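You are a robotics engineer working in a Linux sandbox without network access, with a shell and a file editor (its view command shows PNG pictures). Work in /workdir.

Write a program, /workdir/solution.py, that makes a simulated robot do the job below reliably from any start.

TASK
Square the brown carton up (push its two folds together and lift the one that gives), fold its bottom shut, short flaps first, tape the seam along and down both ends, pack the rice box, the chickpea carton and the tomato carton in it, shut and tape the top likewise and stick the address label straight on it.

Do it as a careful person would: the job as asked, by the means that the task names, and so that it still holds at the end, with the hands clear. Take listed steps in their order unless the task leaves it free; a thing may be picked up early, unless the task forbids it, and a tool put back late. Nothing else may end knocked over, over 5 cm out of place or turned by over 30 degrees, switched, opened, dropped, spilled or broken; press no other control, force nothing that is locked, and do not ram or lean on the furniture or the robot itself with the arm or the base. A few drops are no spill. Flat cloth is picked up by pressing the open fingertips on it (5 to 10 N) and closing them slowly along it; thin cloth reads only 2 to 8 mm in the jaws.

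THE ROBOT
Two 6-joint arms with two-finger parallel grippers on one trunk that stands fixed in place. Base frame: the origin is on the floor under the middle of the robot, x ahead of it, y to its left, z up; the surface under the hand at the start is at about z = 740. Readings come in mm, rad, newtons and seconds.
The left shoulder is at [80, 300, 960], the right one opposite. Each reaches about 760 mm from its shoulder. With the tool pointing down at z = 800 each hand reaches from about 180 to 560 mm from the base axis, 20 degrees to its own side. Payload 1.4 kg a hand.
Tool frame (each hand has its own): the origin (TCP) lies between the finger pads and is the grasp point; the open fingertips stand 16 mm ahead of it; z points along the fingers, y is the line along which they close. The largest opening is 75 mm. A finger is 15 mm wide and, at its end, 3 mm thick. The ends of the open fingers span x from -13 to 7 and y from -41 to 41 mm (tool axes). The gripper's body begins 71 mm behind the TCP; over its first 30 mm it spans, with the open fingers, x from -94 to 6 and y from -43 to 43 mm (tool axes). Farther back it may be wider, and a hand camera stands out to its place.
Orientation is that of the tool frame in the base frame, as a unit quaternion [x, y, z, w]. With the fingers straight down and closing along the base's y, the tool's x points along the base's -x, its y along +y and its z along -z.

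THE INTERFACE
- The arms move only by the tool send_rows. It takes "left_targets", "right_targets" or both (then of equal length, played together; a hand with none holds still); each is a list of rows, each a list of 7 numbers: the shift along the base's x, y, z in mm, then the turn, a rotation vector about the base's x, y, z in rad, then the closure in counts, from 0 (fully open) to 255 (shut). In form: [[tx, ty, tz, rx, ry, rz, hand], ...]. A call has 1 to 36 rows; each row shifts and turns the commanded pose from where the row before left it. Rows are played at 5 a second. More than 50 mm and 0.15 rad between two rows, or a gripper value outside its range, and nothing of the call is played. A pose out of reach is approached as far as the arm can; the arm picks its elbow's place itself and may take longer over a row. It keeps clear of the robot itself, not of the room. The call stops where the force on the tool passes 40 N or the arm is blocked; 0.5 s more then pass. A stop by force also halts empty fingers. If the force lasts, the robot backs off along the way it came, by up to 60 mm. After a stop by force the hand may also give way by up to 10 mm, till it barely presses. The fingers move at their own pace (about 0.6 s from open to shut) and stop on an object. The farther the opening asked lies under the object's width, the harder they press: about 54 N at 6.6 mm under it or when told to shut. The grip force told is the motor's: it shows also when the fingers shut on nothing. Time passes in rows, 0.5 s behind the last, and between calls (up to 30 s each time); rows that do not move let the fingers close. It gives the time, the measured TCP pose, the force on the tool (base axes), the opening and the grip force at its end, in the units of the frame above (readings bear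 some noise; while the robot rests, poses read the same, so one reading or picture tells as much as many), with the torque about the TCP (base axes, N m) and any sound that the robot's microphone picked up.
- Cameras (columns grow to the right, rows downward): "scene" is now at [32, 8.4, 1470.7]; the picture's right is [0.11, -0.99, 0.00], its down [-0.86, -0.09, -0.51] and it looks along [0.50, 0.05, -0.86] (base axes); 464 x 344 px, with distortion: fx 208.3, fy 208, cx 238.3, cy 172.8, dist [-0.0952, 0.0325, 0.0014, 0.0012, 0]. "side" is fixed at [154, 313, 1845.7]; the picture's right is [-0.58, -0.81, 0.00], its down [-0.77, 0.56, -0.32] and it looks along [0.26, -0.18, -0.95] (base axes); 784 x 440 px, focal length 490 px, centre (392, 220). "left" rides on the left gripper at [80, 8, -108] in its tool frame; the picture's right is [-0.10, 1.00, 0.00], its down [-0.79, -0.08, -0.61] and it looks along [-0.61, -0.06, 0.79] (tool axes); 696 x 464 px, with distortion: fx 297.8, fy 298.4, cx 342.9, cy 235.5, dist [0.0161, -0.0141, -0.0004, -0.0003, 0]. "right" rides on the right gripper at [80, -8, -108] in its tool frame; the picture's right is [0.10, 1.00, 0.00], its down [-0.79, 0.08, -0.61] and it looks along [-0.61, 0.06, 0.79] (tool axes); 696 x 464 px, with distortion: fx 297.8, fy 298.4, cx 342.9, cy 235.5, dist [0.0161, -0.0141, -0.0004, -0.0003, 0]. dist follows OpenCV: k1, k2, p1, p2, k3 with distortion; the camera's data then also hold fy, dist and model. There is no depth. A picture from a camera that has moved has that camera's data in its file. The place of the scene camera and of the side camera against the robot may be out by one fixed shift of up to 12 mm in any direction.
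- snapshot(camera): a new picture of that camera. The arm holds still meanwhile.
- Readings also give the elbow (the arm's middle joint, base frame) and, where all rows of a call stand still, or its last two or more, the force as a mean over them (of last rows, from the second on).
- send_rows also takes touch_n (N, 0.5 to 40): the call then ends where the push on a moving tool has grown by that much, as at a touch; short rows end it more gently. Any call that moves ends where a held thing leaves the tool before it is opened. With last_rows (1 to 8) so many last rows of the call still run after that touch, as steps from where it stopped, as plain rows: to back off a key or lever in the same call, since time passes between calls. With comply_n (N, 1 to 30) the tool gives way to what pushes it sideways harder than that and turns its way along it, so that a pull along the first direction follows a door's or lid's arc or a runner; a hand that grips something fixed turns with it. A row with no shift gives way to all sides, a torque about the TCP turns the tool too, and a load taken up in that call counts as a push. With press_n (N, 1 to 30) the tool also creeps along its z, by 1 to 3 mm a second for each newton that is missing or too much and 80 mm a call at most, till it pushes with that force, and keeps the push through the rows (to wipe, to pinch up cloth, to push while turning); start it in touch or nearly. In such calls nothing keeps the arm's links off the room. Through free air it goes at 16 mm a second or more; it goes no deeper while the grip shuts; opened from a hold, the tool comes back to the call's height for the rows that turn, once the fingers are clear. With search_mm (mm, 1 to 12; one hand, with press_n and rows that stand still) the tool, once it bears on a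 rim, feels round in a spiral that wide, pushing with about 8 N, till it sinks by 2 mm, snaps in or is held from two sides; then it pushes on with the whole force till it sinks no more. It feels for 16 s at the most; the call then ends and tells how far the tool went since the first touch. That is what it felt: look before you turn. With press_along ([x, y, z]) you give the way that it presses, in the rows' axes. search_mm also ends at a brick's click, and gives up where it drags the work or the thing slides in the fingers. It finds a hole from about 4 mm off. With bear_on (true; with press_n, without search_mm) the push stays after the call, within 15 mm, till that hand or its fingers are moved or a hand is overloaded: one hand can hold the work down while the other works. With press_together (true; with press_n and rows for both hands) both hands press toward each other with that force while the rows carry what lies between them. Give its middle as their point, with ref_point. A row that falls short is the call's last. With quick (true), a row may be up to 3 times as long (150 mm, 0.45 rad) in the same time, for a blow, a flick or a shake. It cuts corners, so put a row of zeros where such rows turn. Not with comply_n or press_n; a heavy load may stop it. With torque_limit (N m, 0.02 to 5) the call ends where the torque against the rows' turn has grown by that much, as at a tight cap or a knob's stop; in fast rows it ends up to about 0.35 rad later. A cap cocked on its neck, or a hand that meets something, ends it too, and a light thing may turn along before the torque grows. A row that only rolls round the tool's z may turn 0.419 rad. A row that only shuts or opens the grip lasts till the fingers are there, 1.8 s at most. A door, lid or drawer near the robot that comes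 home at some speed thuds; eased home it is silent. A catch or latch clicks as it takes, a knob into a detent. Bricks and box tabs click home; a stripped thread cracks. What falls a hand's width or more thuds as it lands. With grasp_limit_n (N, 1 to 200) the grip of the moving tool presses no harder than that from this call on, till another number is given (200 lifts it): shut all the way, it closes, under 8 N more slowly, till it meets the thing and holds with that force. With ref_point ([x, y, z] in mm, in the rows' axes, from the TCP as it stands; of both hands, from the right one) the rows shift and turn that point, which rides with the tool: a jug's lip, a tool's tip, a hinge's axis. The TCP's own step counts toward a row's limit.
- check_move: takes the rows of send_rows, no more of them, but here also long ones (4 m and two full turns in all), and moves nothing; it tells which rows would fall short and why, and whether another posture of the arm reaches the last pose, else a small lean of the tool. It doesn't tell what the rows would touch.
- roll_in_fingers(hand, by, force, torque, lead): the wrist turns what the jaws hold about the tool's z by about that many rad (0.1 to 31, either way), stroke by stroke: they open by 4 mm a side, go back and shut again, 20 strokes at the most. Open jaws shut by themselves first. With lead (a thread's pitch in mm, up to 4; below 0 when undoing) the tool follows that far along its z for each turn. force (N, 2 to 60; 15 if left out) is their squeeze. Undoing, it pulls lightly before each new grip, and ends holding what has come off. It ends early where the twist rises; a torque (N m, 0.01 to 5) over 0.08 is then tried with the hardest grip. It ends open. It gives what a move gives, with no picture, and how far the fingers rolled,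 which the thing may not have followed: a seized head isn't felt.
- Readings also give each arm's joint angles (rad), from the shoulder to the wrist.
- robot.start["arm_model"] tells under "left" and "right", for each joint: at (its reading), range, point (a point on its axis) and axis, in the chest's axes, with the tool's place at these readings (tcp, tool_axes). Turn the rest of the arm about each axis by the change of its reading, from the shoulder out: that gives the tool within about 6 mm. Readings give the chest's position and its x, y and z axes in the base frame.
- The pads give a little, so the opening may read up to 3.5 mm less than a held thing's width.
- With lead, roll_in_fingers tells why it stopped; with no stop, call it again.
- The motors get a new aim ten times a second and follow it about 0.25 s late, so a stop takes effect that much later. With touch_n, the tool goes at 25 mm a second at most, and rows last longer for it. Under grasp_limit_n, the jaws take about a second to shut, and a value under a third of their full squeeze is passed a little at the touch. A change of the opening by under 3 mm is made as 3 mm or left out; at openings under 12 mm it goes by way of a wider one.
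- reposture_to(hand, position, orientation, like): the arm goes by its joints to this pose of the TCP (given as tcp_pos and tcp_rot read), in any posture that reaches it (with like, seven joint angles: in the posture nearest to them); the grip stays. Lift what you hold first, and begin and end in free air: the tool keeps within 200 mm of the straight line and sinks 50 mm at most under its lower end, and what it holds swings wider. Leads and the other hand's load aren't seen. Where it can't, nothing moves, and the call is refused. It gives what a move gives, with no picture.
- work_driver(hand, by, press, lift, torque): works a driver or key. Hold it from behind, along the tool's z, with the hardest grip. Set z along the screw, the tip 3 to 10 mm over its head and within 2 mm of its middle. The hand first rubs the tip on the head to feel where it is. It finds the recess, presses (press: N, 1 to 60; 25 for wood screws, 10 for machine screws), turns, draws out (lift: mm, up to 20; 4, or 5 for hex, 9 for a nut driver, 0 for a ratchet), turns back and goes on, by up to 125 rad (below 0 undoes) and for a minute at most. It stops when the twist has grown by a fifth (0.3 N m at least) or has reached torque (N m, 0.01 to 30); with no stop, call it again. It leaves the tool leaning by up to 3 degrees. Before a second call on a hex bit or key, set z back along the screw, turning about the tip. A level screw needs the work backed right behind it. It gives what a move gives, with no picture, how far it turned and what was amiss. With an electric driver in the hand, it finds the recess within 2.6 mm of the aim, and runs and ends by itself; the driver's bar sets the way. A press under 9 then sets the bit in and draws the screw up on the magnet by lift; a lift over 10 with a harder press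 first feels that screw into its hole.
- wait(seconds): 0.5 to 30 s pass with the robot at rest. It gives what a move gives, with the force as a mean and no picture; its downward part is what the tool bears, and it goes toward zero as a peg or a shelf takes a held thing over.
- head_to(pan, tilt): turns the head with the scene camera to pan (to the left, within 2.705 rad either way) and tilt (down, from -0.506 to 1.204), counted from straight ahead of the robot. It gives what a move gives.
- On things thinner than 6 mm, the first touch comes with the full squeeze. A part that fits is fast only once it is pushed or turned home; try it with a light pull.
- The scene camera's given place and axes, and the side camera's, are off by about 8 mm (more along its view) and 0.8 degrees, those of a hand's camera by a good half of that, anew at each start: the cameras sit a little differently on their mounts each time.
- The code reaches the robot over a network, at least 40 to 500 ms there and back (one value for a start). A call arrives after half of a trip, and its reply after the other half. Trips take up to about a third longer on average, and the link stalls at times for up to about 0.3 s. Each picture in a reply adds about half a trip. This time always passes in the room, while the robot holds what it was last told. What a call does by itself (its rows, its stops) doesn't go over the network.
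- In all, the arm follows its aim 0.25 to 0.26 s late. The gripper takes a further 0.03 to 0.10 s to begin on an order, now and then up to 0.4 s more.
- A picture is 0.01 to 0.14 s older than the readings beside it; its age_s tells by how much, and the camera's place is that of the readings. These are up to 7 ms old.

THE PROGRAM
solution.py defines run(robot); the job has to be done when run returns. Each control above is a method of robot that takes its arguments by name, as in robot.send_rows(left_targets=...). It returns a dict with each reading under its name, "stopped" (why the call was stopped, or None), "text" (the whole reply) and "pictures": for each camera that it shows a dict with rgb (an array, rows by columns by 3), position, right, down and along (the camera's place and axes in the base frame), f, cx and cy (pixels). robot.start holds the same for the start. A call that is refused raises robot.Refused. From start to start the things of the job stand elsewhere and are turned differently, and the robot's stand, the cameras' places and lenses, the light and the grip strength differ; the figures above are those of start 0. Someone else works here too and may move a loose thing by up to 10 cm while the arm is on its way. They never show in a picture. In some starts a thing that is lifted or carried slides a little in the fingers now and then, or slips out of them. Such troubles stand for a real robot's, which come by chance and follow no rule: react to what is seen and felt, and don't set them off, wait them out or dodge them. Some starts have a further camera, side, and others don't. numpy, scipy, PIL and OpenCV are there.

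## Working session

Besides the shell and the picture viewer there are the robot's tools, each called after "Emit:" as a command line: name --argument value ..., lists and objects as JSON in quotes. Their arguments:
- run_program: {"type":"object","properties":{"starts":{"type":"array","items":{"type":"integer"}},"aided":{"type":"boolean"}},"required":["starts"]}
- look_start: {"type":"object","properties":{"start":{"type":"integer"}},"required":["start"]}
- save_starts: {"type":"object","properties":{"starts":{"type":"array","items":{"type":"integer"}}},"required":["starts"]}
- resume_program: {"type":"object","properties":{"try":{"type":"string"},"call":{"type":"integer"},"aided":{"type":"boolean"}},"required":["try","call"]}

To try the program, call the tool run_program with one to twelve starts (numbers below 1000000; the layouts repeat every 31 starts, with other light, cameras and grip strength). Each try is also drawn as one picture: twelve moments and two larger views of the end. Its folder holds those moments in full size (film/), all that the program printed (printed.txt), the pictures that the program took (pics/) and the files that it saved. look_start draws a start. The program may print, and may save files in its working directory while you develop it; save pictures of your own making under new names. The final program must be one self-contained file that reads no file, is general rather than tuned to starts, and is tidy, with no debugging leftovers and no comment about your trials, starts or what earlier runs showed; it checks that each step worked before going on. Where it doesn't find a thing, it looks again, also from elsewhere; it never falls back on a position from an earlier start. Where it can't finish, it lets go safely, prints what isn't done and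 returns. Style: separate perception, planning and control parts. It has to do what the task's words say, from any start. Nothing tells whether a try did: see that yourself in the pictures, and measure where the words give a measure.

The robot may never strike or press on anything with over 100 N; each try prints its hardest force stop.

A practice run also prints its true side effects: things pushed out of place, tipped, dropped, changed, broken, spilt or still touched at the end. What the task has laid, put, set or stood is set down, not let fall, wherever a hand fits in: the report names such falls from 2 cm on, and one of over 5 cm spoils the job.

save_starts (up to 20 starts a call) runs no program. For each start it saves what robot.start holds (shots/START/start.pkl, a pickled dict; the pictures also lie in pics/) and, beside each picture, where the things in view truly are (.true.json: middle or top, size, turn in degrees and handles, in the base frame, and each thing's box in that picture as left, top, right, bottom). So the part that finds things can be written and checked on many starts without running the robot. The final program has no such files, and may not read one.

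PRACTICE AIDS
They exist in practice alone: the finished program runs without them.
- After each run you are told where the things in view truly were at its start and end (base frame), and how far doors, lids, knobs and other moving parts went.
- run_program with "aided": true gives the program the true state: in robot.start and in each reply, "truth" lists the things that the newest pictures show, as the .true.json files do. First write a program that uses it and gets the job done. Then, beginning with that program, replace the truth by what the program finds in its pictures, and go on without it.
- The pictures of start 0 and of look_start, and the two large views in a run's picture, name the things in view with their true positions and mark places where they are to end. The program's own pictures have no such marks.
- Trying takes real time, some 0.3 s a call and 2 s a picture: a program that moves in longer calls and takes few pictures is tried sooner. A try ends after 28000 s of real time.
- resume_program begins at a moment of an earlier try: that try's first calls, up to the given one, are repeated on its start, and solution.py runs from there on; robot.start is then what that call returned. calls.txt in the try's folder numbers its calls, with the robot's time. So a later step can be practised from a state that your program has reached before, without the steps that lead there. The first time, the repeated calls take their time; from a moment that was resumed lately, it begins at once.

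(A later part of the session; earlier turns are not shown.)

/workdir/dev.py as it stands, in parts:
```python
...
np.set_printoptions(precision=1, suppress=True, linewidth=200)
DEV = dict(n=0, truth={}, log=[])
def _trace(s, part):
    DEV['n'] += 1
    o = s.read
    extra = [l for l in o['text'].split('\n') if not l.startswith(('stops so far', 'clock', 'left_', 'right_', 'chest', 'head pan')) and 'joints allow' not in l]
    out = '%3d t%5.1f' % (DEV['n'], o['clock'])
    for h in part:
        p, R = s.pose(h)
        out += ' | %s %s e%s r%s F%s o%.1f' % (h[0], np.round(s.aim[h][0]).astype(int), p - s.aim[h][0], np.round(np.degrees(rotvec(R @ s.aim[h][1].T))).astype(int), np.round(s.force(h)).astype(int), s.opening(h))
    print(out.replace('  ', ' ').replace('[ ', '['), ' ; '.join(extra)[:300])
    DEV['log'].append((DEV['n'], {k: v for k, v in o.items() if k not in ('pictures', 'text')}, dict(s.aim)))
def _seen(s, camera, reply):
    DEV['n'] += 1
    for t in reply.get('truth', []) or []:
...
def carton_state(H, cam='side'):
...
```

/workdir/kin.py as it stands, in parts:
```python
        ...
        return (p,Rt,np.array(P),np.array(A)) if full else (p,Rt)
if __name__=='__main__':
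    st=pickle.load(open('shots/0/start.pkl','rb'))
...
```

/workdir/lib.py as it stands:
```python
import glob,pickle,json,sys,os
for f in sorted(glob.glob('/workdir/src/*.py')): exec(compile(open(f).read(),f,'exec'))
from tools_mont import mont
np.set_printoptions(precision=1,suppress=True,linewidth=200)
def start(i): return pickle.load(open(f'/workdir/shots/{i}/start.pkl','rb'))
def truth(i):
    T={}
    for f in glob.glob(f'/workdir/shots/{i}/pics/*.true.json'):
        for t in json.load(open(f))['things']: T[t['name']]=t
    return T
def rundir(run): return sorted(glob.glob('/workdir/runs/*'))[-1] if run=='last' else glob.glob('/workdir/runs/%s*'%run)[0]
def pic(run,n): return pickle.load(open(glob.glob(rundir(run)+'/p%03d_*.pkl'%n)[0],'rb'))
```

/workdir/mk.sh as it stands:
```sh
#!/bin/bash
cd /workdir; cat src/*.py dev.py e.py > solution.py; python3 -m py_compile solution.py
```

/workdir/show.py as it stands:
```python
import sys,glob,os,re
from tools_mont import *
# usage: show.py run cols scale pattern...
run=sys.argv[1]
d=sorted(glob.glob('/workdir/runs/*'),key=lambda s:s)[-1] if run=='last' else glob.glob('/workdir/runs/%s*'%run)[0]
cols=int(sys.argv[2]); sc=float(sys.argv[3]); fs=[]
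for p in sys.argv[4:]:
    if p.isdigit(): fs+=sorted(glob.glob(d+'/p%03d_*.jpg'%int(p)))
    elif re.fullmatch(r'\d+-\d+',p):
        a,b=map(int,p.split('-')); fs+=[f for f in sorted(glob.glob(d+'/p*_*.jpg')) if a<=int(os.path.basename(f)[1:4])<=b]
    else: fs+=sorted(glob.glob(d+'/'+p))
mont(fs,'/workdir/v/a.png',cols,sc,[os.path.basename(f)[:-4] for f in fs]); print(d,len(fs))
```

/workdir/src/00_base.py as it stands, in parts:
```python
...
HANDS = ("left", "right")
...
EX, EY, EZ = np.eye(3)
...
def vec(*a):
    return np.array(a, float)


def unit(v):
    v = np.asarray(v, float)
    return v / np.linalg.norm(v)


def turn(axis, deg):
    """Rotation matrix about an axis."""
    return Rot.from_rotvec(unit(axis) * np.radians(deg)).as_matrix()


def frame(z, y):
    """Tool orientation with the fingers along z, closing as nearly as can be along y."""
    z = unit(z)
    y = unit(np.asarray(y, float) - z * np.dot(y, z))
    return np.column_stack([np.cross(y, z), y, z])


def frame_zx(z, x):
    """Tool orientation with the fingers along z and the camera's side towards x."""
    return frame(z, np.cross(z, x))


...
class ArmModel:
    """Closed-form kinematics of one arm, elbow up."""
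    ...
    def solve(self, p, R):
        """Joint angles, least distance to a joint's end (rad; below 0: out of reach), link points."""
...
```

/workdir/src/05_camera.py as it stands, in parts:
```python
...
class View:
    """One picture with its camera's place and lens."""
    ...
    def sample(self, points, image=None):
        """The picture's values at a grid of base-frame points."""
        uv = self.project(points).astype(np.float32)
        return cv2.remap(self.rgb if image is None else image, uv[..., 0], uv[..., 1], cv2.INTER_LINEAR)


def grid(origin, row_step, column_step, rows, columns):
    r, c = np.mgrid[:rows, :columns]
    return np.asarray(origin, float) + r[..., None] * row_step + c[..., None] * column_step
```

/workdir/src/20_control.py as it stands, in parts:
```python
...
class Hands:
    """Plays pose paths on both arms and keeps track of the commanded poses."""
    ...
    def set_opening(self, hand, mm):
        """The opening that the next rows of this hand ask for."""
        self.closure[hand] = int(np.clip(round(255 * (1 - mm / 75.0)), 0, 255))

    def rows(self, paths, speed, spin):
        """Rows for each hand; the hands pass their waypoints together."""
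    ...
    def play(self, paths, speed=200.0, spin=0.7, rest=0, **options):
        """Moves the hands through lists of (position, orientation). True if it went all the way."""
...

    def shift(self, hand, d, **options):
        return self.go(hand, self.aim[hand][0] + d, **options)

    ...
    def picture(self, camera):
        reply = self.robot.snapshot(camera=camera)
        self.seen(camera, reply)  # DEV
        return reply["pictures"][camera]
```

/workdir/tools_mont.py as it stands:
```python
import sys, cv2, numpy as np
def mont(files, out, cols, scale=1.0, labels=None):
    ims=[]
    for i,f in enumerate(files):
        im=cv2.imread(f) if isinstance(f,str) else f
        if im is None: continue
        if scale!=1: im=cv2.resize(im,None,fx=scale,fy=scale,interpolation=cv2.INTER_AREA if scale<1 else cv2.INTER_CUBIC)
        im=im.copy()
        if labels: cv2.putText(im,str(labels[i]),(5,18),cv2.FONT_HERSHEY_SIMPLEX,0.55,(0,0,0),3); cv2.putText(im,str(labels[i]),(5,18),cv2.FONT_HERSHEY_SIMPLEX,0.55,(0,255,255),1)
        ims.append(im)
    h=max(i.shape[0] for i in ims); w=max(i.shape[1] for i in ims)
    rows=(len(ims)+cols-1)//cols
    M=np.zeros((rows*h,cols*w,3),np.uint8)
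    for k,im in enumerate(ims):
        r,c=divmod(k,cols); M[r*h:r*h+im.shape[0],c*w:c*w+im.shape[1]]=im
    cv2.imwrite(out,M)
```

Emit:
run_program --starts '[4]'

```text
start 4: the program ran to its end; ended at 21 s after 16 calls; force stops 0; side effects: none; picture: runs/007_start4/film.png
truly, at the start (base frame, mm): brown carton middle [465.0, 107.0, 742.0], turned -90.0 degrees; rice box middle [395.0, 490.0, 760.0], turned 48.0 degrees; brown carton inside top [420.0, 107.0, 828.0], turned -90.0 degrees; chickpea carton middle [453.0, 309.0, 761.0], turned -15.0 degrees; tomato carton middle [433.0, -404.0, 759.0], turned -91.0 degrees; address label middle [570.0, 358.0, 815.0], turned -90.0 degrees; brown carton back bottom flap middle [371.0, -62.0, 752.0], turned to 0.0 degrees (shut 90.0, open 0.0); brown carton front bottom flap middle [371.0, 107.0, 742.0], turned to 0.0 degrees (shut 90.0, open 0.0); brown carton back wall middle [465.0, -62.0, 752.0], turned to 178.0 degrees (shut 90.0, open 0.0); brown carton left bottom flap middle [375.0, 143.0, 749.0], turned to 0.0 degrees (shut 90.0, open 0.0); brown carton left wall middle [465.0, 143.0, 749.0], turned to 2.0 degrees (shut 90.0, open 0.0); brown carton back top flap middle [559.0, -62.0, 752.0], turned to 0.0 degrees (shut 90.0, open 0.0); brown carton front top flap middle [559.0, 107.0, 742.0], turned to 0.0 degrees (shut 90.0, open 0.0); brown carton left top flap middle [555.0, 143.0, 749.0], turned to 0.0 degrees (shut 90.0, open 0.0); red tape gun middle [494.0, -277.0, 769.0], turned 0.0 degrees
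truly, at the end (base frame, mm): brown carton middle [465.0, 107.0, 742.0], turned -90.0 degrees; rice box middle [395.0, 490.0, 760.0], turned 48.0 degrees; brown carton inside top [420.0, 107.0, 828.0], turned -90.0 degrees; chickpea carton middle [453.0, 309.0, 761.0], turned -15.0 degrees; tomato carton middle [433.0, -404.0, 759.0], turned -91.0 degrees; address label middle [570.0, 358.0, 815.0], turned -90.0 degrees; brown carton left bottom flap middle [375.0, 143.0, 749.0], turned to 0.0 degrees (shut 90.0, open 0.0); label feeder middle [596.0, 357.0, 777.0], turned -90.0 degrees; brown carton left wall middle [465.0, 143.0, 749.0], turned to 2.0 degrees (shut 90.0, open 0.0); brown carton front bottom flap middle [371.0, 107.0, 742.0], turned to 0.0 degrees (shut 90.0, open 0.0); brown carton left top flap middle [555.0, 143.0, 749.0], turned to 0.0 degrees (shut 90.0, open 0.0)
truly, parts that move: brown carton back bottom flap turns from 90 (shut) to 0 (open) degrees: 0 at the start, 0 to 0 on the way, 0 at the end; brown carton front bottom flap turns from 90 (shut) to 0 (open) degrees: 0 at the start, 0 to 0 on the way, 0 at the end; brown carton back wall turns from 90 (shut) to 0 (open) degrees: 178 at the start, 178 to 178 on the way, 178 at the end; brown carton left bottom flap turns from 90 (shut) to 0 (open) degrees: 0 at the start, 0 to 0 on the way, 0 at the end; brown carton left wall turns from 90 (shut) to 0 (open) degrees: 2 at the start, 2 to 2 on the way, 2 at the end; brown carton back top flap turns from 90 (shut) to 0 (open) degrees: 0 at the start, 0 to 0 on the way, 0 at the end; brown carton front top flap turns from 90 (shut) to 0 (open) degrees: 0 at the start, 0 to 0 on the way, 0 at the end; brown carton left top flap turns from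 90 (shut) to 0 (open) degrees: 0 at the start, 0 to 0 on the way, 0 at the end
 1 t 1.6 | l [300 420 950] e[1.1 -0.3 -0.6] r[0 0 0] F[1 0 1] o75.0 
  3 picture scene
 4 t 5.6 | r [400 -60 1050] e[1.5 0.5 -0.5] r[0 0 0] F[1 0 1] o75.0 
-0.1072702670218062
0.8662647546275313
 5 t 7.7 | r [405  30 1207] e[1.9 -0.6 1.1] r[0 0 -1] F[0 -1 0] o75.0 
 6 t 9.5 | r [430  14 1218] e[-0.4 0.4 0.4] r[0 0 0] F[0 1 -1] o75.0 
  7 picture scene
0.8662647546275313
 8 t 11.5 | r [405  30 1207] e[0.4 -0.2 1.3] r[0 0 0] F[0 0 0] o75.0 
 9 t 13.3 | r [374  42 1222] e[-0.1 1.2 -0.5] r[0 0 0] F[0 1 1] o75.0 
 10 picture scene
-0.48711871336288315
-0.1072702670218062
0.8662647546275313
 11 t 15.3 | r [405  30 1207] e[1.3 -0.1 0.2] r[0 0 0] F[-1 0 1] o0.0 
 12 t 17.1 | r [430  14 1218] e[0.4 0.1 -1.1] r[0 0 0] F[-1 0 0] o0.0 
 13 picture scene
0.8662647546275313
 14 t 19.2 | r [405  30 1207] e[-0.2 -0.6 0.1] r[0 0 0] F[0 0 -1] o0.0 
 15 t 21.1 | r [374  42 1222] e[0.9 0.7 -0.7] r[0 0 0] F[1 1 0] o0.0 
 16 picture scene
-0.48711871336288315
```

```bash
cd /workdir; cat > t1.py <<'E'
from lib import *
ims=[]
for n in (7,10,13,16):
    d=pic('007',n); V=View(d['pic']); r=d['read']
    p=np.array(r['right_tcp_pos']); R=Rot.from_quat(r['right_tcp_rot']).as_matrix()
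    view=unit(p-V.origin); k=0 if abs(view@R[:,0])<abs(view@R[:,1]) else 1
    o=p-44*R[:,0] if k==1 else p
    s=0.5; top=110 if k==0 else 120
    G=grid(o+R[:,2]*50+R[:,k]*top,-R[:,k]*s,-R[:,2]*s,560,800)
    im=V.sample(G)[:,:,::-1].copy(); im=cv2.convertScaleAbs(im,alpha=1.5)
    for u in range(40,-350,-20):
        x=int((50-u)/s); cv2.line(im,(x,0),(x,559),(255,255,0),1) if u%40==0 else None; cv2.putText(im,str(u),(x+2,552),0,0.35,(0,0,255),1)
    for v in range(100,-170,-20):
        y=int((top-v)/s); cv2.line(im,(0,y),(799,y),(255,255,0),1) if v%40==0 else None; cv2.putText(im,'xy'[k]+str(v),(2,y-2),0,0.4,(0,0,255),1)
    ims.append(im)
mont(ims,'v/a.png',2,1)
E
python3 t1.py
```

```text
(no output)
```

View /workdir/v/a.png

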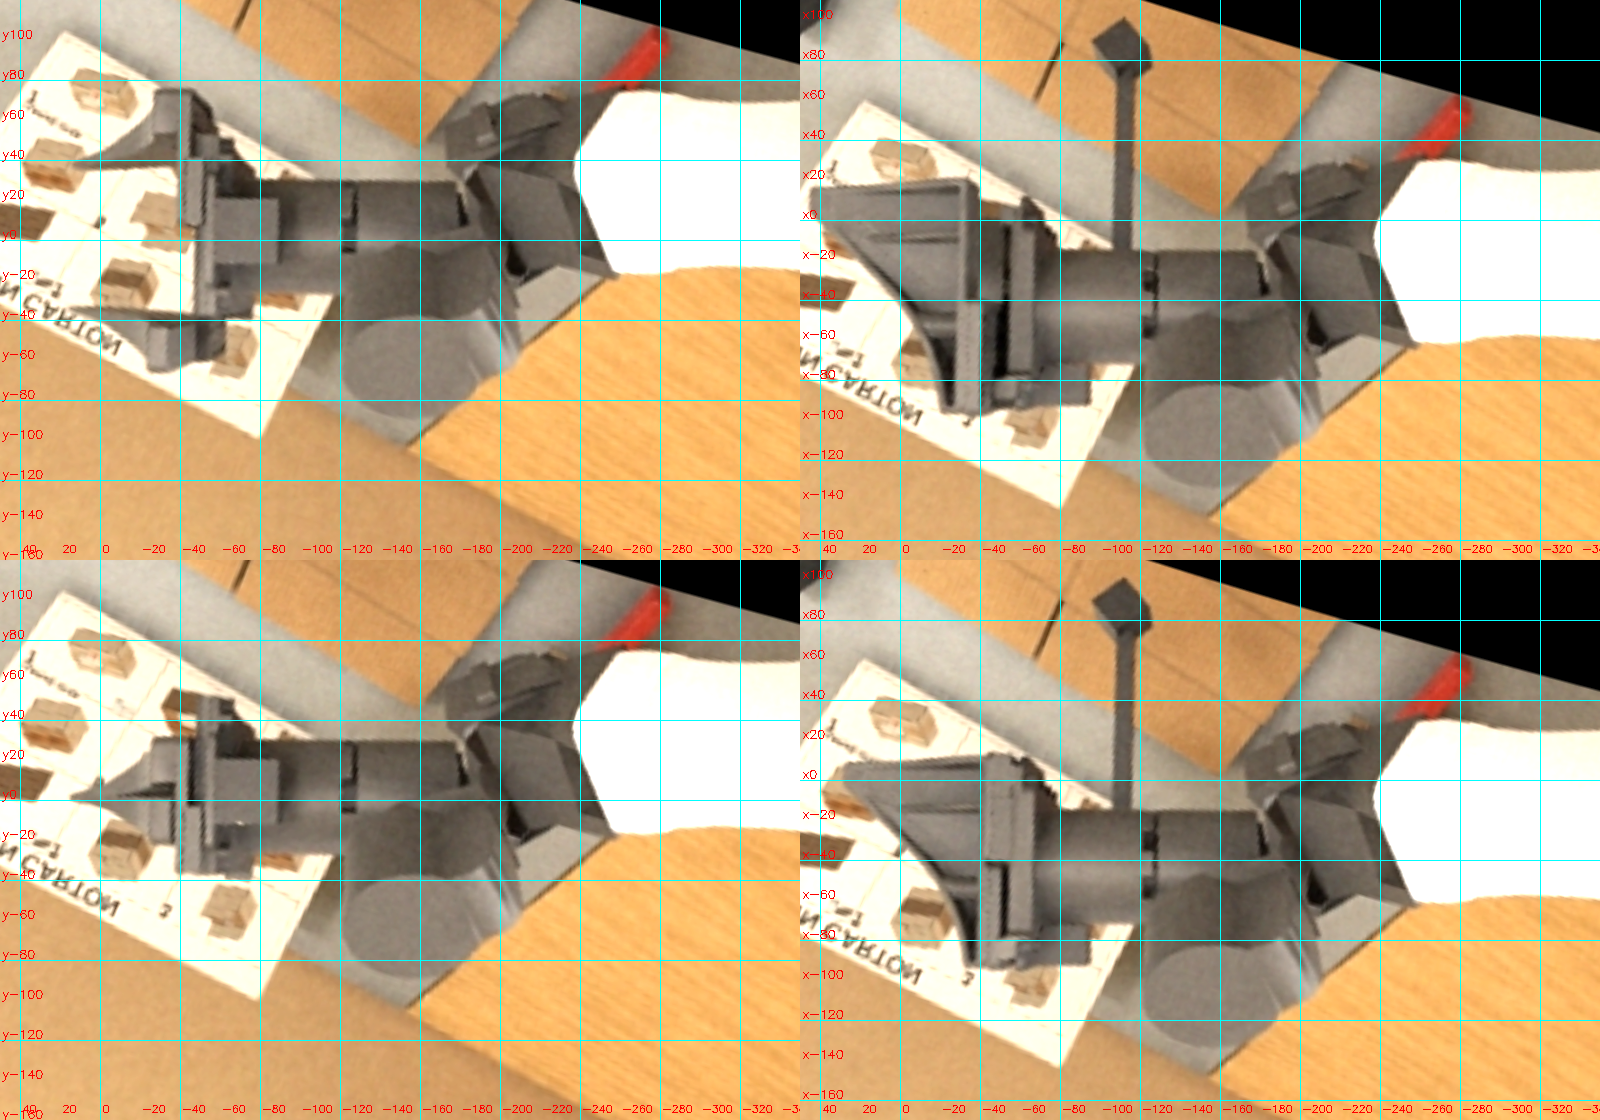

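```bash
cd /workdir; cat > src/10_shapes.py <<'E'


# ---------------------------------------------------------------- planning: shapes and clearance

class Box:
    """An oriented box."""

    def __init__(self, centre, size, axes):
        self.centre, self.half = np.array(centre, float), np.array(size, float) / 2
        self.axes = turn(EZ, axes) if np.isscalar(axes) else axes

    def distance(self, points):
        d = np.abs((points - self.centre) @ self.axes) - self.half
        return np.linalg.norm(np.maximum(d, 0), axis=-1) + np.minimum(d.max(-1), 0)

    def corners(self):
        signs = np.array([[x, y, z] for x in (-1, 1) for y in (-1, 1) for z in (-1, 1)])
        return self.centre + (signs * self.half) @ self.axes.T


# Spheres (x, y, z, radius) in the tool frame; a finger's y counts outward from its pad.
FINGER = np.array([[1, 1.5, 14, 2], [-7, 2, 8, 2.5], [1, 4, 2, 5], [-15, 3, -3, 4], [-2, 7, -12, 8],
                   [-22, 6, -14, 7], [-5, 11, -28, 11], [-26, 11, -30, 11], [-46, 9, -33, 10], [-66, 9, -43, 10],
                   [-84, 9, -47, 9], [-6, 13, -45, 12], [-30, 13, -46, 12], [-55, 13, -48, 11]], float)
PALM = np.array([[x, y, -65, 13] for x in (-7, -32, -56, -81) for y in (-30, 0, 30)]
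                + [[-44, 0, z, 29] for z in (-95, -120, -145, -166)] + [[-80, 0, -88, 17]]
                + [[x, 0, -116, 9] for x in (0, 20, 40, 60)] + [[85, 0, -113, 19]], float)


def hand_spheres(model, p, R, opening, arm=True):
    """Centres and radii of spheres that fill a hand at a pose, and its wrist and forearm."""
    outer = FINGER + vec(0, opening / 2, 0, 0)
    local = np.vstack([outer, outer * vec(1, -1, 1, 1), PALM])
    centres, radii = p + local[:, :3] @ R.T, local[:, 3]
    if not arm:
        return centres, radii
    _, elbow, j4, wrist = model.solve(p, R)[2]
    across = unit(np.cross(EZ, wrist - model.base))
    back = np.cross(unit(wrist - j4), across)
    links = [wrist + 45 * back, wrist + 68 * back, (wrist + j4) / 2 + 35 * back, j4] + \
            [j4 + (elbow - j4) * k for k in (0.2, 0.4, 0.6, 0.8, 1.0)]
    return np.vstack([centres, links]), np.concatenate([radii, [33, 33, 30, 42, 42, 42, 42, 45, 48]])


def clearance(spheres, boxes):
    centres, radii = spheres
    return min([np.min(b.distance(centres) - radii) for b in boxes] + [1e3])


def gap_between(one, other):
    d = np.linalg.norm(one[0][:, None] - other[0][None], axis=-1)
    return np.min(d - one[1][:, None] - other[1][None])


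def tool_at(R, local, point):
    """The tool pose that puts a point of the tool frame at a point of the base frame."""
    return np.asarray(point, float) - R @ np.asarray(local, float), R
E
python3 - <<'E'
import re
s=open('/workdir/dev.py').read()
s=s.replace("DEV = dict(n=0, truth={}, log=[])","""DEV = dict(n=0, truth={}, log=[])
_LOG = None
_print = print
def print(*a, **k):
    global _LOG
    if _LOG is None: _LOG = open('log.txt', 'w')
    _print(*a, **k, file=_LOG, flush=True)""")
s=s.replace("' ; '.join(extra)[:300])","_short(' ; '.join(extra))[:300])")
s+='''
def _short(t):
    import re
    t = re.sub(r'stopped in row (\\d+) \\((\\w)\\w+ hand\\): the force on the tool changed by as much.*?tool got', r'TOUCH\\1\\2', t)
    t = t.replace(' (the readings are from after the stop); the commanded pose is now the measured one', '').replace('the force on the tool passed its limit at', 'FORCE')
    return t.replace(' hand out of reach, approached as far as the arm can', ' OUT').replace(' (1 is at the shoulder)', '')
'''
open('/workdir/dev.py','w').write(s)
E
cat > t1.py <<'E'
from lib import *
M={h:ArmModel(h) for h in HANDS}
for i in range(31):
    T=truth(i)
    if not all(k in T for k in('brown carton','red tape gun')): continue
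    c=np.array(T['brown carton']['centre']); c[2]=740; yaw=T['brown carton']['yaw']
    a=-turn(EZ,yaw)[:,0]; b=np.cross(a,EZ)
    obs=[Box(T[n]['centre'],T[n]['size'],T[n]['yaw']) for n in('rice box','chickpea carton','tomato carton')]
    l=T['address label']; Rl=turn(EZ,l['yaw']); obs.append(Box(np.array(l['centre'])+Rl[:,1]*26-EZ*38,[120,118,75],l['yaw']))
    g=T['red tape gun']; Rg=turn(EZ,g['yaw']); gc=np.array(g['centre'])
    obs+=[Box(gc+Rg@vec(36,7.5,0),[100,100,58],Rg),Box(gc+Rg@vec(-89,-17,0),[128,24,36],Rg)]
    out=[]
    for tl in (10,30,45):
        out.append(clearance(hand_spheres(M['left'],*tool_at(turn(b,-tl)@frame(-EZ,a),(-3,0,16),c+a*130+EZ*2),0),obs))
    for tl in (0,10,20):
        out.append(clearance(hand_spheres(M['right'],*tool_at(turn(b,tl)@frame(-EZ,a),(-3,-37.5,16),c-a*298+EZ*2),75),obs))
    print(i,np.round(out))
E
python3 t1.py
```

```text
0 [ 15.  -2. -17.   4.  -6. -11.]
1 [ -4. -16. -22.  33.  23.  13.]
2 [ 47.  41.   6. -19. -25. -28.]
3 [  8.  -6. -18.  46.  36.  26.]
4 [  3. -18. -19.   5.  -6. -14.]
7 [  7.  -9. -18.   2.  -8. -15.]
8 [  4.  -9. -16. -16. -19. -23.]
9 [ 18.  -1. -17.  21.  10.  -1.]
10 [ 24.   2. -17. -17. -19. -23.]
11 [22. 19. 10. 41. 32. 22.]
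12 [ 10.  -6. -18. -11. -15. -14.]
13 [ -7. -18. -27.  10.  -0.  -9.]
15 [ 15.  -1. -12. -13. -20. -27.]
16 [ 19.   2. -15.  50.  39.  30.]
17 [-10. -10. -10. -11. -19. -18.]
18 [ 15.   1. -11.   0.  -9. -15.]
19 [ -8. -18. -19.   5.  -6. -14.]
20 [ 27.   4. -10.   3.  -8. -14.]
21 [ 13.  -7. -17.   5.  -6. -14.]
22 [ 10.  -6. -18. -18. -25. -29.]
24 [ 26.   2. -17.  -7.  -9. -14.]
25 [  5. -18. -19.   5.  -6. -14.]
26 [ 24.   2. -17. -21. -26. -29.]
27 [-11. -22. -22.  -1.  -5.  -9.]
30 [ 16.  -2. -17.  -2.  -5.  -9.]
```

```bash
cd /workdir; cat > e.py <<'E'
def run(robot):
    H=Hands(robot)
    T={t['name']:t for t in robot.start['truth']}
    c=np.array(T['brown carton']['centre']); c[2]=740; yaw=T['brown carton']['yaw']
    a=-turn(EZ,yaw)[:,0]; b=np.cross(a,EZ)
    RL=turn(b,-35)@turn(a,-10)@frame(-EZ,a); RR=turn(b,20)@frame(-EZ,a)
    tl=vec(1,0,16); tr=vec(1,-37.5,16)
    H.set_opening('left',0); H.set_opening('right',75)
    pl=c+a*135; pr=c-a*304
    H.play({'left':[tool_at(RL,tl,pl+EZ*150),tool_at(RL,tl,pl+EZ*20)],'right':[tool_at(RR,tr,pr+EZ*150),tool_at(RR,tr,pr+EZ*20)]},rest=1)
    for h in HANDS:
        H.shift(h,-EZ*35,touch_n=5)
        H.shift(h,EZ*2)
    pl[2]=(H.aim['left'][0]+RL@tl)[2]; pr[2]=(H.aim['right'][0]+RR@tr)[2]
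    print(pl,pr)
    H.play({'left':[tool_at(RL,tl,pl-a*14)],'right':[tool_at(RR,tr,pr+a*16)]},speed=30,rest=2)
    H.picture('left'); H.picture('right');carton_state(H)
    hinge=c-a*120; hinge[2]=pr[2]
    for th in (5,12,25,45,70,90,105):
        r=170-3
        t=np.radians(th)
        H.play({'right':[tool_at(RR,tr,hinge-a*r*np.cos(t)+EZ*(r*np.sin(t)-th*0.1))]},speed=60,rest=2)
        carton_state(H)
    H.picture('left'); H.picture('right'); H.picture('scene')
    H.shift('right',-a*60+EZ*40,speed=40); carton_state(H)
    H.shift('right',-a*60+EZ*0,speed=40); carton_state(H)
    H.shift('left',a*30+EZ*100); carton_state(H); H.picture('scene')
E
./mk.sh
```

```text
(no output)
```

Emit:
run_program --starts '[11]' --aided true

```text
start 11: the program ran to its end; ended at 38 s after 33 calls; force stops 0; side effects: none; picture: runs/008_start11/film.png
truly, at the start (base frame, mm): brown carton middle [470.0, 98.0, 742.0], turned -111.0 degrees; rice box middle [381.0, 443.0, 760.0], turned -113.0 degrees; brown carton inside top [428.0, 114.0, 828.0], turned -111.0 degrees; chickpea carton middle [451.0, 305.0, 761.0], turned -19.0 degrees; tomato carton middle [362.0, -436.0, 759.0], turned -179.0 degrees; address label middle [592.0, 394.0, 815.0], turned -65.0 degrees; brown carton back bottom flap middle [322.0, -28.0, 752.0], turned to 0.0 degrees (shut 90.0, open 0.0); brown carton right bottom flap middle [313.0, -62.0, 745.0], turned to -0.0 degrees (shut 90.0, open 0.0); brown carton back wall middle [410.0, -61.0, 752.0], turned to 178.0 degrees (shut 90.0, open 0.0); brown carton front bottom flap middle [382.0, 131.0, 742.0], turned to 0.0 degrees (shut 90.0, open 0.0); brown carton back top flap middle [498.0, -94.0, 752.0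], turned to 0.0 degrees (shut 90.0, open 0.0); brown carton left bottom flap middle [398.0, 163.0, 749.0], turned to 0.0 degrees (shut 90.0, open 0.0); brown carton left wall middle [482.0, 131.0, 749.0], turned to 2.0 degrees (shut 90.0, open 0.0); red tape gun middle [493.0, -269.0, 769.0], turned -7.0 degrees; brown carton front top flap middle [557.0, 66.0, 742.0], turned to 0.0 degrees (shut 90.0, open 0.0); brown carton left top flap middle [566.0, 100.0, 749.0], turned to 0.0 degrees (shut 90.0, open 0.0)
truly, at the end (base frame, mm): brown carton middle [470.0, 98.0, 742.0], turned -111.0 degrees; rice box middle [381.0, 443.0, 760.0], turned -113.0 degrees; brown carton inside top [428.0, 114.0, 828.0], turned -111.0 degrees; chickpea carton middle [451.0, 305.0, 761.0], turned -19.0 degrees; tomato carton middle [362.0, -436.0, 759.0], turned -179.0 degrees; address label middle [592.0, 394.0, 815.0], turned -65.0 degrees; brown carton left wall middle [482.0, 131.0, 749.0], turned to 2.0 degrees (shut 90.0, open 0.0); brown carton left bottom flap middle [398.0, 163.0, 749.0], turned to 0.0 degrees (shut 90.0, open 0.0); brown carton left top flap middle [566.0, 100.0, 749.0], turned to 0.0 degrees (shut 90.0, open 0.0); brown carton front bottom flap middle [382.0, 131.0, 742.0], turned to 0.0 degrees (shut 90.0, open 0.0); brown carton front top flap middle [557.0, 66.0, 742.0], turned to 0.0 degrees (shut 90.0, open 0.0); label feeder middle [616.0, 405.0, 777.0], turned -65.0 degrees; brown carton back wall middle [410.0, -61.0, 752.0], turned to 178.0 degrees (shut 90.0, open 0.0); brown carton back bottom flap middle [322.0, -28.0, 752.0], turned to 0.0 degrees (shut 90.0, open 0.0); brown carton back top flap middle [498.0, -94.0, 752.0], turned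 to 0.0 degrees (shut 90.0, open 0.0); leaflet middle [830.0, 71.0, 873.0], turned -83.0 degrees
truly, parts that move: brown carton back bottom flap turns from 90 (shut) to 0 (open) degrees: 0 at the start, 0 to 0 on the way, 0 at the end; brown carton right bottom flap turns from 90 (shut) to 0 (open) degrees: -0 at the start, -0 to -0 on the way, -0 at the end; brown carton back wall turns from 90 (shut) to 0 (open) degrees: 178 at the start, 178 to 178 on the way, 178 at the end; brown carton front bottom flap turns from 90 (shut) to 0 (open) degrees: 0 at the start, 0 to 0 on the way, 0 at the end; brown carton back top flap turns from 90 (shut) to 0 (open) degrees: 0 at the start, 0 to 0 on the way, 0 at the end; brown carton left bottom flap turns from 90 (shut) to 0 (open) degrees: 0 at the start, 0 to 0 on the way, 0 at the end; brown carton left wall turns from 90 (shut) to 0 (open) degrees: 2 at the start, 2 to 2 on the way, 2 at the end; brown carton front top flap turns from 90 (shut) to 0 (open) degrees: 0 at the start, 0 to 0 on the way, 0 at the end
```

```bash
cd /workdir; cat > lg.sh <<'E'
#!/bin/bash
d=$(ls -d /workdir/runs/${1:-}* | tail -1); grep -v "picture" $d/log.txt | cut -c1-${2:-230}
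E
chmod +x lg.sh; ./lg.sh; python3 show.py last 3 0.8 'p*left.jpg' 'p*right.jpg' 'p*scene.jpg'
```

```text
 1 t 3.1 | l [503 249 911] e[0. 0. 0.] r[0 0 0] F[-2 -1 -1] o0.0 | r [373 -160 918] e[0. 0. 0.] r[0 0 0] F[0 0 0] o75.0 left OUT: row 12 (row 12: joint 4 at its end; short by 23.0 mm and 0.035 rad)
 2 t 5.3 | l [503 249 876] e[-1.3 -1.4 -1.8] r[0 0 0] F[1 0 1] o0.0 
 3 t 6.2 | l [503 249 878] e[-1.8 -2.1 -3. ] r[0 0 0] F[0 0 -1] o0.0 
 4 t 8.4 | r [373 -160 883] e[1.2 0.7 1.7] r[0 0 0] F[0 0 1] o75.0 
 5 t 9.4 | r [373 -160 885] e[1.  0.4 -0.2] r[0 0 0] F[1 0 0] o75.0 
[518.4 224.  864.8] [ 361.1 -185.8  857. ]
 6 t 11.8 | l [515 220 878] e[-1.5 -1.8 -2.3] r[0 0 0] F[-3 0 0] o0.0 | r [378 -143 885] e[-0.2 2.2 0.3] r[0 0 0] F[1 0 0] o75.0 
     bbf=0 btf=0 bw=178 fbf=0 ftf=0 lbf=0 ltf=0 lw=2 rbf=0 rw=2 | carton [470.0, 98.0, 742.0] yaw -111.0 tilt 0 | inside [428.0, 114.0, 828.0] yaw -111.0 tilt None | 
 10 t 14.8 | r [379 -142 899] e[0.1 2.1 -1.5] r[0 0 0] F[0 0 -1] o75.0 
     bbf=0 btf=0 bw=178 fbf=0 ftf=0 lbf=0 ltf=0 lw=2 rbf=0 rw=2 | carton [470.0, 98.0, 742.0] yaw -111.0 tilt 0 | inside [428.0, 114.0, 828.0] yaw -111.0 tilt None | 
 12 t 16.9 | r [380 -139 918] e[-0.5 0.6 -2.5] r[0 0 0] F[-1 0 -1] o75.0 
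     bbf=0 btf=0 bw=178 fbf=0 ftf=0 lbf=0 ltf=0 lw=2 rbf=0 rw=2 | carton [470.0, 98.0, 742.0] yaw -111.0 tilt 0 | inside [428.0, 114.0, 828.0] yaw -111.0 tilt None | 
 14 t 19.3 | r [384 -128 953] e[0.4 2.3 0.5] r[1 0 0] F[-1 0 0] o75.0 
     bbf=0 btf=0 bw=178 fbf=0 ftf=0 lbf=0 ltf=0 lw=2 rbf=0 rw=2 | carton [470.0, 98.0, 742.0] yaw -111.0 tilt 0 | inside [428.0, 114.0, 828.0] yaw -111.0 tilt None | 
 16 t 22.0 | r [396 -97 998] e[-0.8 1.5 -1.4] r[0 0 0] F[-1 0 0] o75.0 
     bbf=0 btf=0 bw=178 fbf=0 ftf=0 lbf=0 ltf=0 lw=2 rw=2 | carton [470.0, 98.0, 742.0] yaw -111.0 tilt 0 | inside [428.0, 114.0, 828.0] yaw -111.0 tilt None | 
 18 t 24.8 | r [418 -40 1035] e[0.4 2.9 1.4] r[1 0 0] F[-2 -1 -1] o75.0 
     bbf=0 btf=0 bw=178 fbf=0 ftf=0 lbf=0 ltf=0 lw=2 rw=2 | carton [470.0, 98.0, 742.0] yaw -111.0 tilt 0 | inside [428.0, 114.0, 828.0] yaw -111.0 tilt None | 
 20 t 26.8 | r [442  4 1043] e[0. 0. 0.] r[0 0 0] F[-3 -2 -2] o75.0 right OUT: row 4 (row 4: joint 4 at its end; short by 10.0 mm and 0.0 rad)
     bbf=0 btf=0 bw=178 fbf=0 ftf=0 lbf=0 ltf=0 lw=2 rw=2 | carton [470.0, 98.0, 742.0] yaw -111.0 tilt 0 | inside [428.0, 114.0, 828.0] yaw -111.0 tilt None | 
 22 t 28.3 | r [444  7 1042] e[0. 0. 0.] r[0 0 0] F[-2 -2 -2] o75.0 right OUT: row 1 (row 1: joint 4 at its end; short by 9.0 mm and 0.017 rad)
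     bbf=0 btf=0 bw=178 fbf=0 ftf=0 lbf=0 ltf=0 lw=2 rw=2 | carton [470.0, 98.0, 742.0] yaw -111.0 tilt 0 | inside [428.0, 114.0, 828.0] yaw -111.0 tilt None | 
 27 t 32.5 | r [423 -38 1065] e[0. 0. 0.] r[0 0 0] F[0 0 -1] o75.0 right OUT: row 8 (row 8: joint 4 at its end; short by 8.0 mm and 0.0 rad)
     bbf=0 btf=0 bw=178 fbf=0 ftf=0 lbf=0 ltf=0 lw=2 | carton [470.0, 98.0, 742.0] yaw -111.0 tilt 0 | inside [428.0, 114.0, 828.0] yaw -111.0 tilt None | 
 29 t 35.3 | r [401 -94 1065] e[-9.3 -4.8 -1.9] r[-1 2 0] F[1 0 0] o75.0 
     bbf=0 btf=0 bw=178 fbf=0 ftf=0 lbf=0 ltf=0 lw=2 | carton [470.0, 98.0, 742.0] yaw -111.0 tilt 0 | inside [428.0, 114.0, 828.0] yaw -111.0 tilt None | 
 31 t 36.7 | l [514 224 898] e[0. 0. 0.] r[0 0 0] F[-3 0 1] o0.0 left OUT: row 1 (row 1: joint 4 at its end; short by 11.0 mm and 0.0 rad)
     bbf=0 btf=0 bw=178 fbf=0 ftf=0 lbf=0 ltf=0 lw=2 | carton [470.0, 98.0, 742.0] yaw -111.0 tilt 0 | inside [428.0, 114.0, 828.0] yaw -111.0 tilt None | 
/workdir/runs/008_start11 6
```

View /workdir/v/a.png

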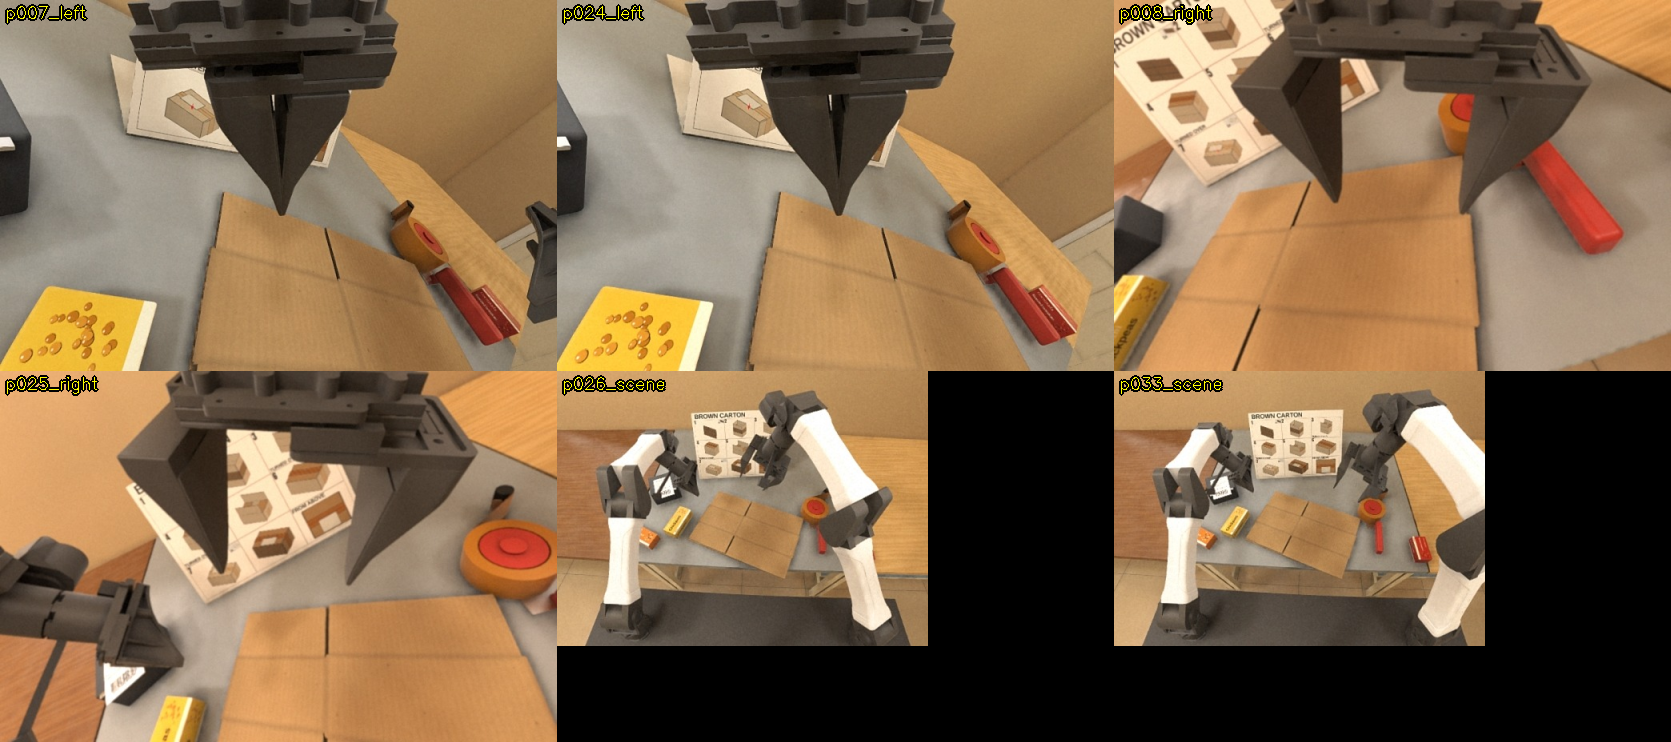

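```bash
cd /workdir; python3 - <<'E'
s=open('src/00_base.py').read()
s+='''
    def place(self, q):
        """The tool pose at these joint angles."""
        r, t = vec(np.cos(q[0]), np.sin(q[0]), 0), vec(-np.sin(q[0]), np.cos(q[0]), 0)
        along = lambda angle: np.sin(angle) * r + np.cos(angle) * EZ
        a = along(q[1] + q[2] + q[3])
        wrist = self.base + 20 * r + self.UPPER * along(q[1]) + self.FORE * along(q[1] + q[2] - self.BEND) + 74 * a
        z = np.sin(q[4]) * a - np.cos(q[4]) * t
        x = turn(z, np.degrees(q[5])) @ np.cross(t, a)
        return wrist + 166.3 * z + 44 * x, frame_zx(z, x)

    def by_joints(self, start, end, n=None):
        """Poses on the straight line in joint space."""
        q0, q1 = (np.clip(self.solve(*pose)[0], self.RANGE[:, 0], self.RANGE[:, 1]) for pose in (start, end))
        n = n or int(np.abs(q1 - q0).max() / 0.11) + 1
        return [self.place(q0 + (q1 - q0) * k / n) for k in range(1, n)] + [end]
'''
open('src/00_base.py','w').write(s)
s=open('src/20_control.py').read()
s=s.replace('''    def shift(self''','''    def travel(self, targets, speed=240.0, **options):
        """Takes the hands to their poses along straight lines in joint space."""
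        n = max(len(self.model[h].by_joints(self.aim[h], pose)) for h, pose in targets.items())
        return self.play({h: self.model[h].by_joints(self.aim[h], pose, n) for h, pose in targets.items()},
                         speed=speed, **options)

    def shift(self''')
open('src/20_control.py','w').write(s)
E
cat > dry.py <<'E'
# kinematic dry run of solution.py
import sys,os,pickle,json,glob,numpy as np
src=open('/workdir/solution.py').read()
os.makedirs('/tmp/dry',exist_ok=True); os.chdir('/tmp/dry')
G={'__name__':'sol'}; exec(compile(src,'solution.py','exec'),G)
Rot=G['Rot']; Box=G['Box']; turn=G['turn']; EZ=G['EZ']; vec=G['vec']
def truth(i):
    T={}
    for f in glob.glob(f'/workdir/shots/{i}/pics/*.true.json'):
        for t in json.load(open(f))['things']: T[t['name']]=t
    return T
class Fake:
    class Refused(Exception): pass
    def __init__(s,i,state=None):
        s.start=pickle.load(open(f'/workdir/shots/{i}/start.pkl','rb')); s.T=truth(i); s.start['truth']=list(s.T.values())
        if state: s.start.update(state)
        s.o={k:v for k,v in s.start.items() if k not in('pictures',)}; s.n=0
        s.M={h:G['ArmModel'](h) for h in G['HANDS']}; T=s.T
        s.obs={n[:4]:Box(T[n]['centre'],T[n]['size'],T[n]['yaw']) for n in('rice box','chickpea carton','tomato carton')}
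        l=T['address label']; Rl=turn(EZ,l['yaw']); s.obs['feeder']=Box(np.array(l['centre'])+Rl[:,1]*26-EZ*38,[120,118,75],l['yaw'])
        if 'red tape gun' in T:
            g=T['red tape gun']; Rg=turn(EZ,g['yaw']); gc=np.array(g['centre'])
            s.obs['roll']=Box(gc+Rg@vec(36,7.5,0),[100,100,58],Rg); s.obs['handle']=Box(gc+Rg@vec(-89,-17,0),[128,24,36],Rg)
        s.obs['table']=Box([800,0,640],[1100,2000,200],0); s.obs['beam']=Box([0,0,835],[260,900,80],0)
    def pose(s,h): return np.array(s.o[h+'_tcp_pos']),Rot.from_quat(s.o[h+'_tcp_rot']).as_matrix()
    def send_rows(s,left_targets=None,right_targets=None,**k):
        s.n+=1; rows={h:r for h,r in(('left',left_targets),('right',right_targets)) if r}; worst={}; s.o['stopped']=None; s.o['text']=''
        for i in range(len(next(iter(rows.values())))):
            sp={}
            for h in G['HANDS']:
                p,R=s.pose(h)
                if h in rows:
                    r=rows[h][i]; assert np.linalg.norm(r[:3])<=50 and np.linalg.norm(r[3:6])<=0.15 or k.get('quick')
                    p=p+r[:3]; R=Rot.from_rotvec(r[3:6]).as_matrix()@R
                    s.o[h+'_opening']=75*(1-r[6]/255)
                sp[h]=G['hand_spheres'](s.M[h],p,R,s.o[h+'_opening'])
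                if h in rows:
                    low=np.min(sp[h][0][:,2]-sp[h][1])-740
                    if 'touch_n' in k and low<0 and r[2]<0: p=p-EZ*low; s.o['stopped']='touch'; sp[h]=G['hand_spheres'](s.M[h],p,R,s.o[h+'_opening'])
                    s.o[h+'_tcp_pos']=list(p); s.o[h+'_tcp_rot']=list(Rot.from_matrix(R).as_quat())
                    q,m,_=s.M[h].solve(p,R)
                    if m<0.03 and m<worst.get(h+' REACH',(9,))[0]: worst[h+' REACH']=(round(m,2),i,np.round(q,2).tolist(),np.round(p).tolist())
                    for n,b in s.obs.items():
                        c=G['clearance'](sp[h],[b])
                        if c<(-1 if n=='table' else 5) and c<worst.get(h+' '+n,(99,))[0]: worst[h+' '+n]=(round(c),i)
            g=G['gap_between'](sp['left'],sp['right'])
            if g<15 and g<worst.get('hands',(99,))[0]: worst['hands']=(round(g),i)
            if s.o['stopped']: break
        s.o['clock']+=0.2*i+0.7
        if worst: print(s.n,str(worst).replace('np.float64',''))
        return dict(s.o)
    def snapshot(s,camera):
        s.n+=1; return dict(truth=list(s.T.values()),pictures={camera:s.start['pictures'][camera]},text='',stopped=None)
    def __getattr__(s,n):
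        def f(**k): s.n+=1; return dict(s.o)
        return f
state=None
if len(sys.argv)>3:
    state=[x for x in pickle.load(open(glob.glob('/workdir/runs/%s*'%sys.argv[2])[0]+'/reads.pkl','rb')) if x[0]<=int(sys.argv[3])][-1][1]
r=Fake(int(sys.argv[1]),state); G['run'](r); print('calls',r.n,'t',r.o['clock'])
E
python3 - <<'E'
s=open('/workdir/e.py').read()
s=s.replace("turn(a,-10)@frame(-EZ,a); RR=turn(b,20)@frame(-EZ,a)","turn(a,-22)@frame(-EZ,a); RR=turn(b,20)@turn(a,-10)@frame(-EZ,a)")
s=s.replace("    H.play({'left':[tool_at(RL,tl,pl+EZ*150),tool_at(RL,tl,pl+EZ*20)],'right':[tool_at(RR,tr,pr+EZ*150),tool_at(RR,tr,pr+EZ*20)]},rest=1)",
"    H.travel({'left':tool_at(RL,tl,pl+EZ*110),'right':tool_at(RR,tr,pr+EZ*110)})\n    H.play({'left':[tool_at(RL,tl,pl+EZ*20)],'right':[tool_at(RR,tr,pr+EZ*20)]},rest=1)")
open('/workdir/e.py','w').write(s)
s=open('/workdir/dev.py').read()
s=s.replace("dict(s.aim)))\n","dict(s.aim)))\n    pickle.dump(DEV['log'], open('reads.pkl', 'wb'))\n")
open('/workdir/dev.py','w').write(s)
E
./mk.sh; python3 dry.py 11
```

```text
3 {'left chic': (-4, 0)}
4 {'left chic': (-2, 0)}
7 {'left chic': (-3, 2)}
calls 34 t 27.300000000000004
```

```bash
cd /workdir; sed -i 's/RL=turn(b,-35)@turn(a,-22)/RL=turn(b,-31)@turn(a,-20)/' e.py; ./mk.sh; python3 dry.py 11
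```

```text
3 {'left chic': (2, 0)}
4 {'left chic': (3, 0)}
7 {'left chic': (3, 0)}
calls 34 t 27.300000000000004
```

Emit:
run_program --starts '[11]' --aided true

```text
start 11: the program ran to its end; ended at 42 s after 34 calls; force stops 0; side effects: none; picture: runs/009_start11/film.png
truly, at the start (base frame, mm): brown carton middle [470.0, 98.0, 742.0], turned -111.0 degrees; rice box middle [381.0, 443.0, 760.0], turned -113.0 degrees; brown carton inside top [428.0, 114.0, 828.0], turned -111.0 degrees; chickpea carton middle [451.0, 305.0, 761.0], turned -19.0 degrees; tomato carton middle [362.0, -436.0, 759.0], turned -179.0 degrees; address label middle [592.0, 394.0, 815.0], turned -65.0 degrees; brown carton back bottom flap middle [322.0, -28.0, 752.0], turned to 0.0 degrees (shut 90.0, open 0.0); brown carton right bottom flap middle [313.0, -62.0, 745.0], turned to -0.0 degrees (shut 90.0, open 0.0); brown carton back wall middle [410.0, -61.0, 752.0], turned to 178.0 degrees (shut 90.0, open 0.0); brown carton front bottom flap middle [382.0, 131.0, 742.0], turned to 0.0 degrees (shut 90.0, open 0.0); brown carton back top flap middle [498.0, -94.0, 752.0], turned to 0.0 degrees (shut 90.0, open 0.0); brown carton left bottom flap middle [398.0, 163.0, 749.0], turned to 0.0 degrees (shut 90.0, open 0.0); brown carton left wall middle [482.0, 131.0, 749.0], turned to 2.0 degrees (shut 90.0, open 0.0); red tape gun middle [493.0, -269.0, 769.0], turned -7.0 degrees; brown carton front top flap middle [557.0, 66.0, 742.0], turned to 0.0 degrees (shut 90.0, open 0.0); brown carton left top flap middle [566.0, 100.0, 749.0], turned to 0.0 degrees (shut 90.0, open 0.0)
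truly, at the end (base frame, mm): brown carton middle [470.0, 98.0, 742.0], turned -111.0 degrees; rice box middle [381.0, 443.0, 760.0], turned -113.0 degrees; brown carton inside top [428.0, 114.0, 828.0], turned -111.0 degrees; chickpea carton middle [451.0, 305.0, 761.0], turned -19.0 degrees; tomato carton middle [362.0, -436.0, 759.0], turned -179.0 degrees; address label middle [592.0, 394.0, 815.0], turned -65.0 degrees; brown carton left wall middle [482.0, 131.0, 749.0], turned to 2.0 degrees (shut 90.0, open 0.0); brown carton left bottom flap middle [398.0, 163.0, 749.0], turned to 0.0 degrees (shut 90.0, open 0.0); brown carton left top flap middle [566.0, 100.0, 749.0], turned to 0.0 degrees (shut 90.0, open 0.0); label feeder middle [616.0, 405.0, 777.0], turned -65.0 degrees; brown carton back wall middle [410.0, -61.0, 752.0], turned to 178.0 degrees (shut 90.0, open 0.0); brown carton front bottom flap middle [382.0, 131.0, 742.0], turned to 0.0 degrees (shut 90.0, open 0.0); brown carton front top flap middle [557.0, 66.0, 742.0], turned to 0.0 degrees (shut 90.0, open 0.0); brown carton back bottom flap middle [322.0, -28.0, 752.0], turned to 0.0 degrees (shut 90.0, open 0.0); brown carton back top flap middle [498.0, -94.0, 752.0], turned to 0.0 degrees (shut 90.0, open 0.0); red tape gun middle [493.0, -269.0, 769.0], turned -7.0 degrees
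truly, parts that move: brown carton back bottom flap turns from 90 (shut) to 0 (open) degrees: 0 at the start, 0 to 0 on the way, 0 at the end; brown carton right bottom flap turns from 90 (shut) to 0 (open) degrees: -0 at the start, -0 to -0 on the way, -0 at the end; brown carton back wall turns from 90 (shut) to 0 (open) degrees: 178 at the start, 178 to 178 on the way, 178 at the end; brown carton front bottom flap turns from 90 (shut) to 0 (open) degrees: 0 at the start, 0 to 0 on the way, 0 at the end; brown carton back top flap turns from 90 (shut) to 0 (open) degrees: 0 at the start, 0 to 0 on the way, 0 at the end; brown carton left bottom flap turns from 90 (shut) to 0 (open) degrees: 0 at the start, 0 to 0 on the way, 0 at the end; brown carton left wall turns from 90 (shut) to 0 (open) degrees: 2 at the start, 2 to 2 on the way, 2 at the end; brown carton front top flap turns from 90 (shut) to 0 (open) degrees: 0 at the start, 0 to 0 on the way, 0 at the end
```

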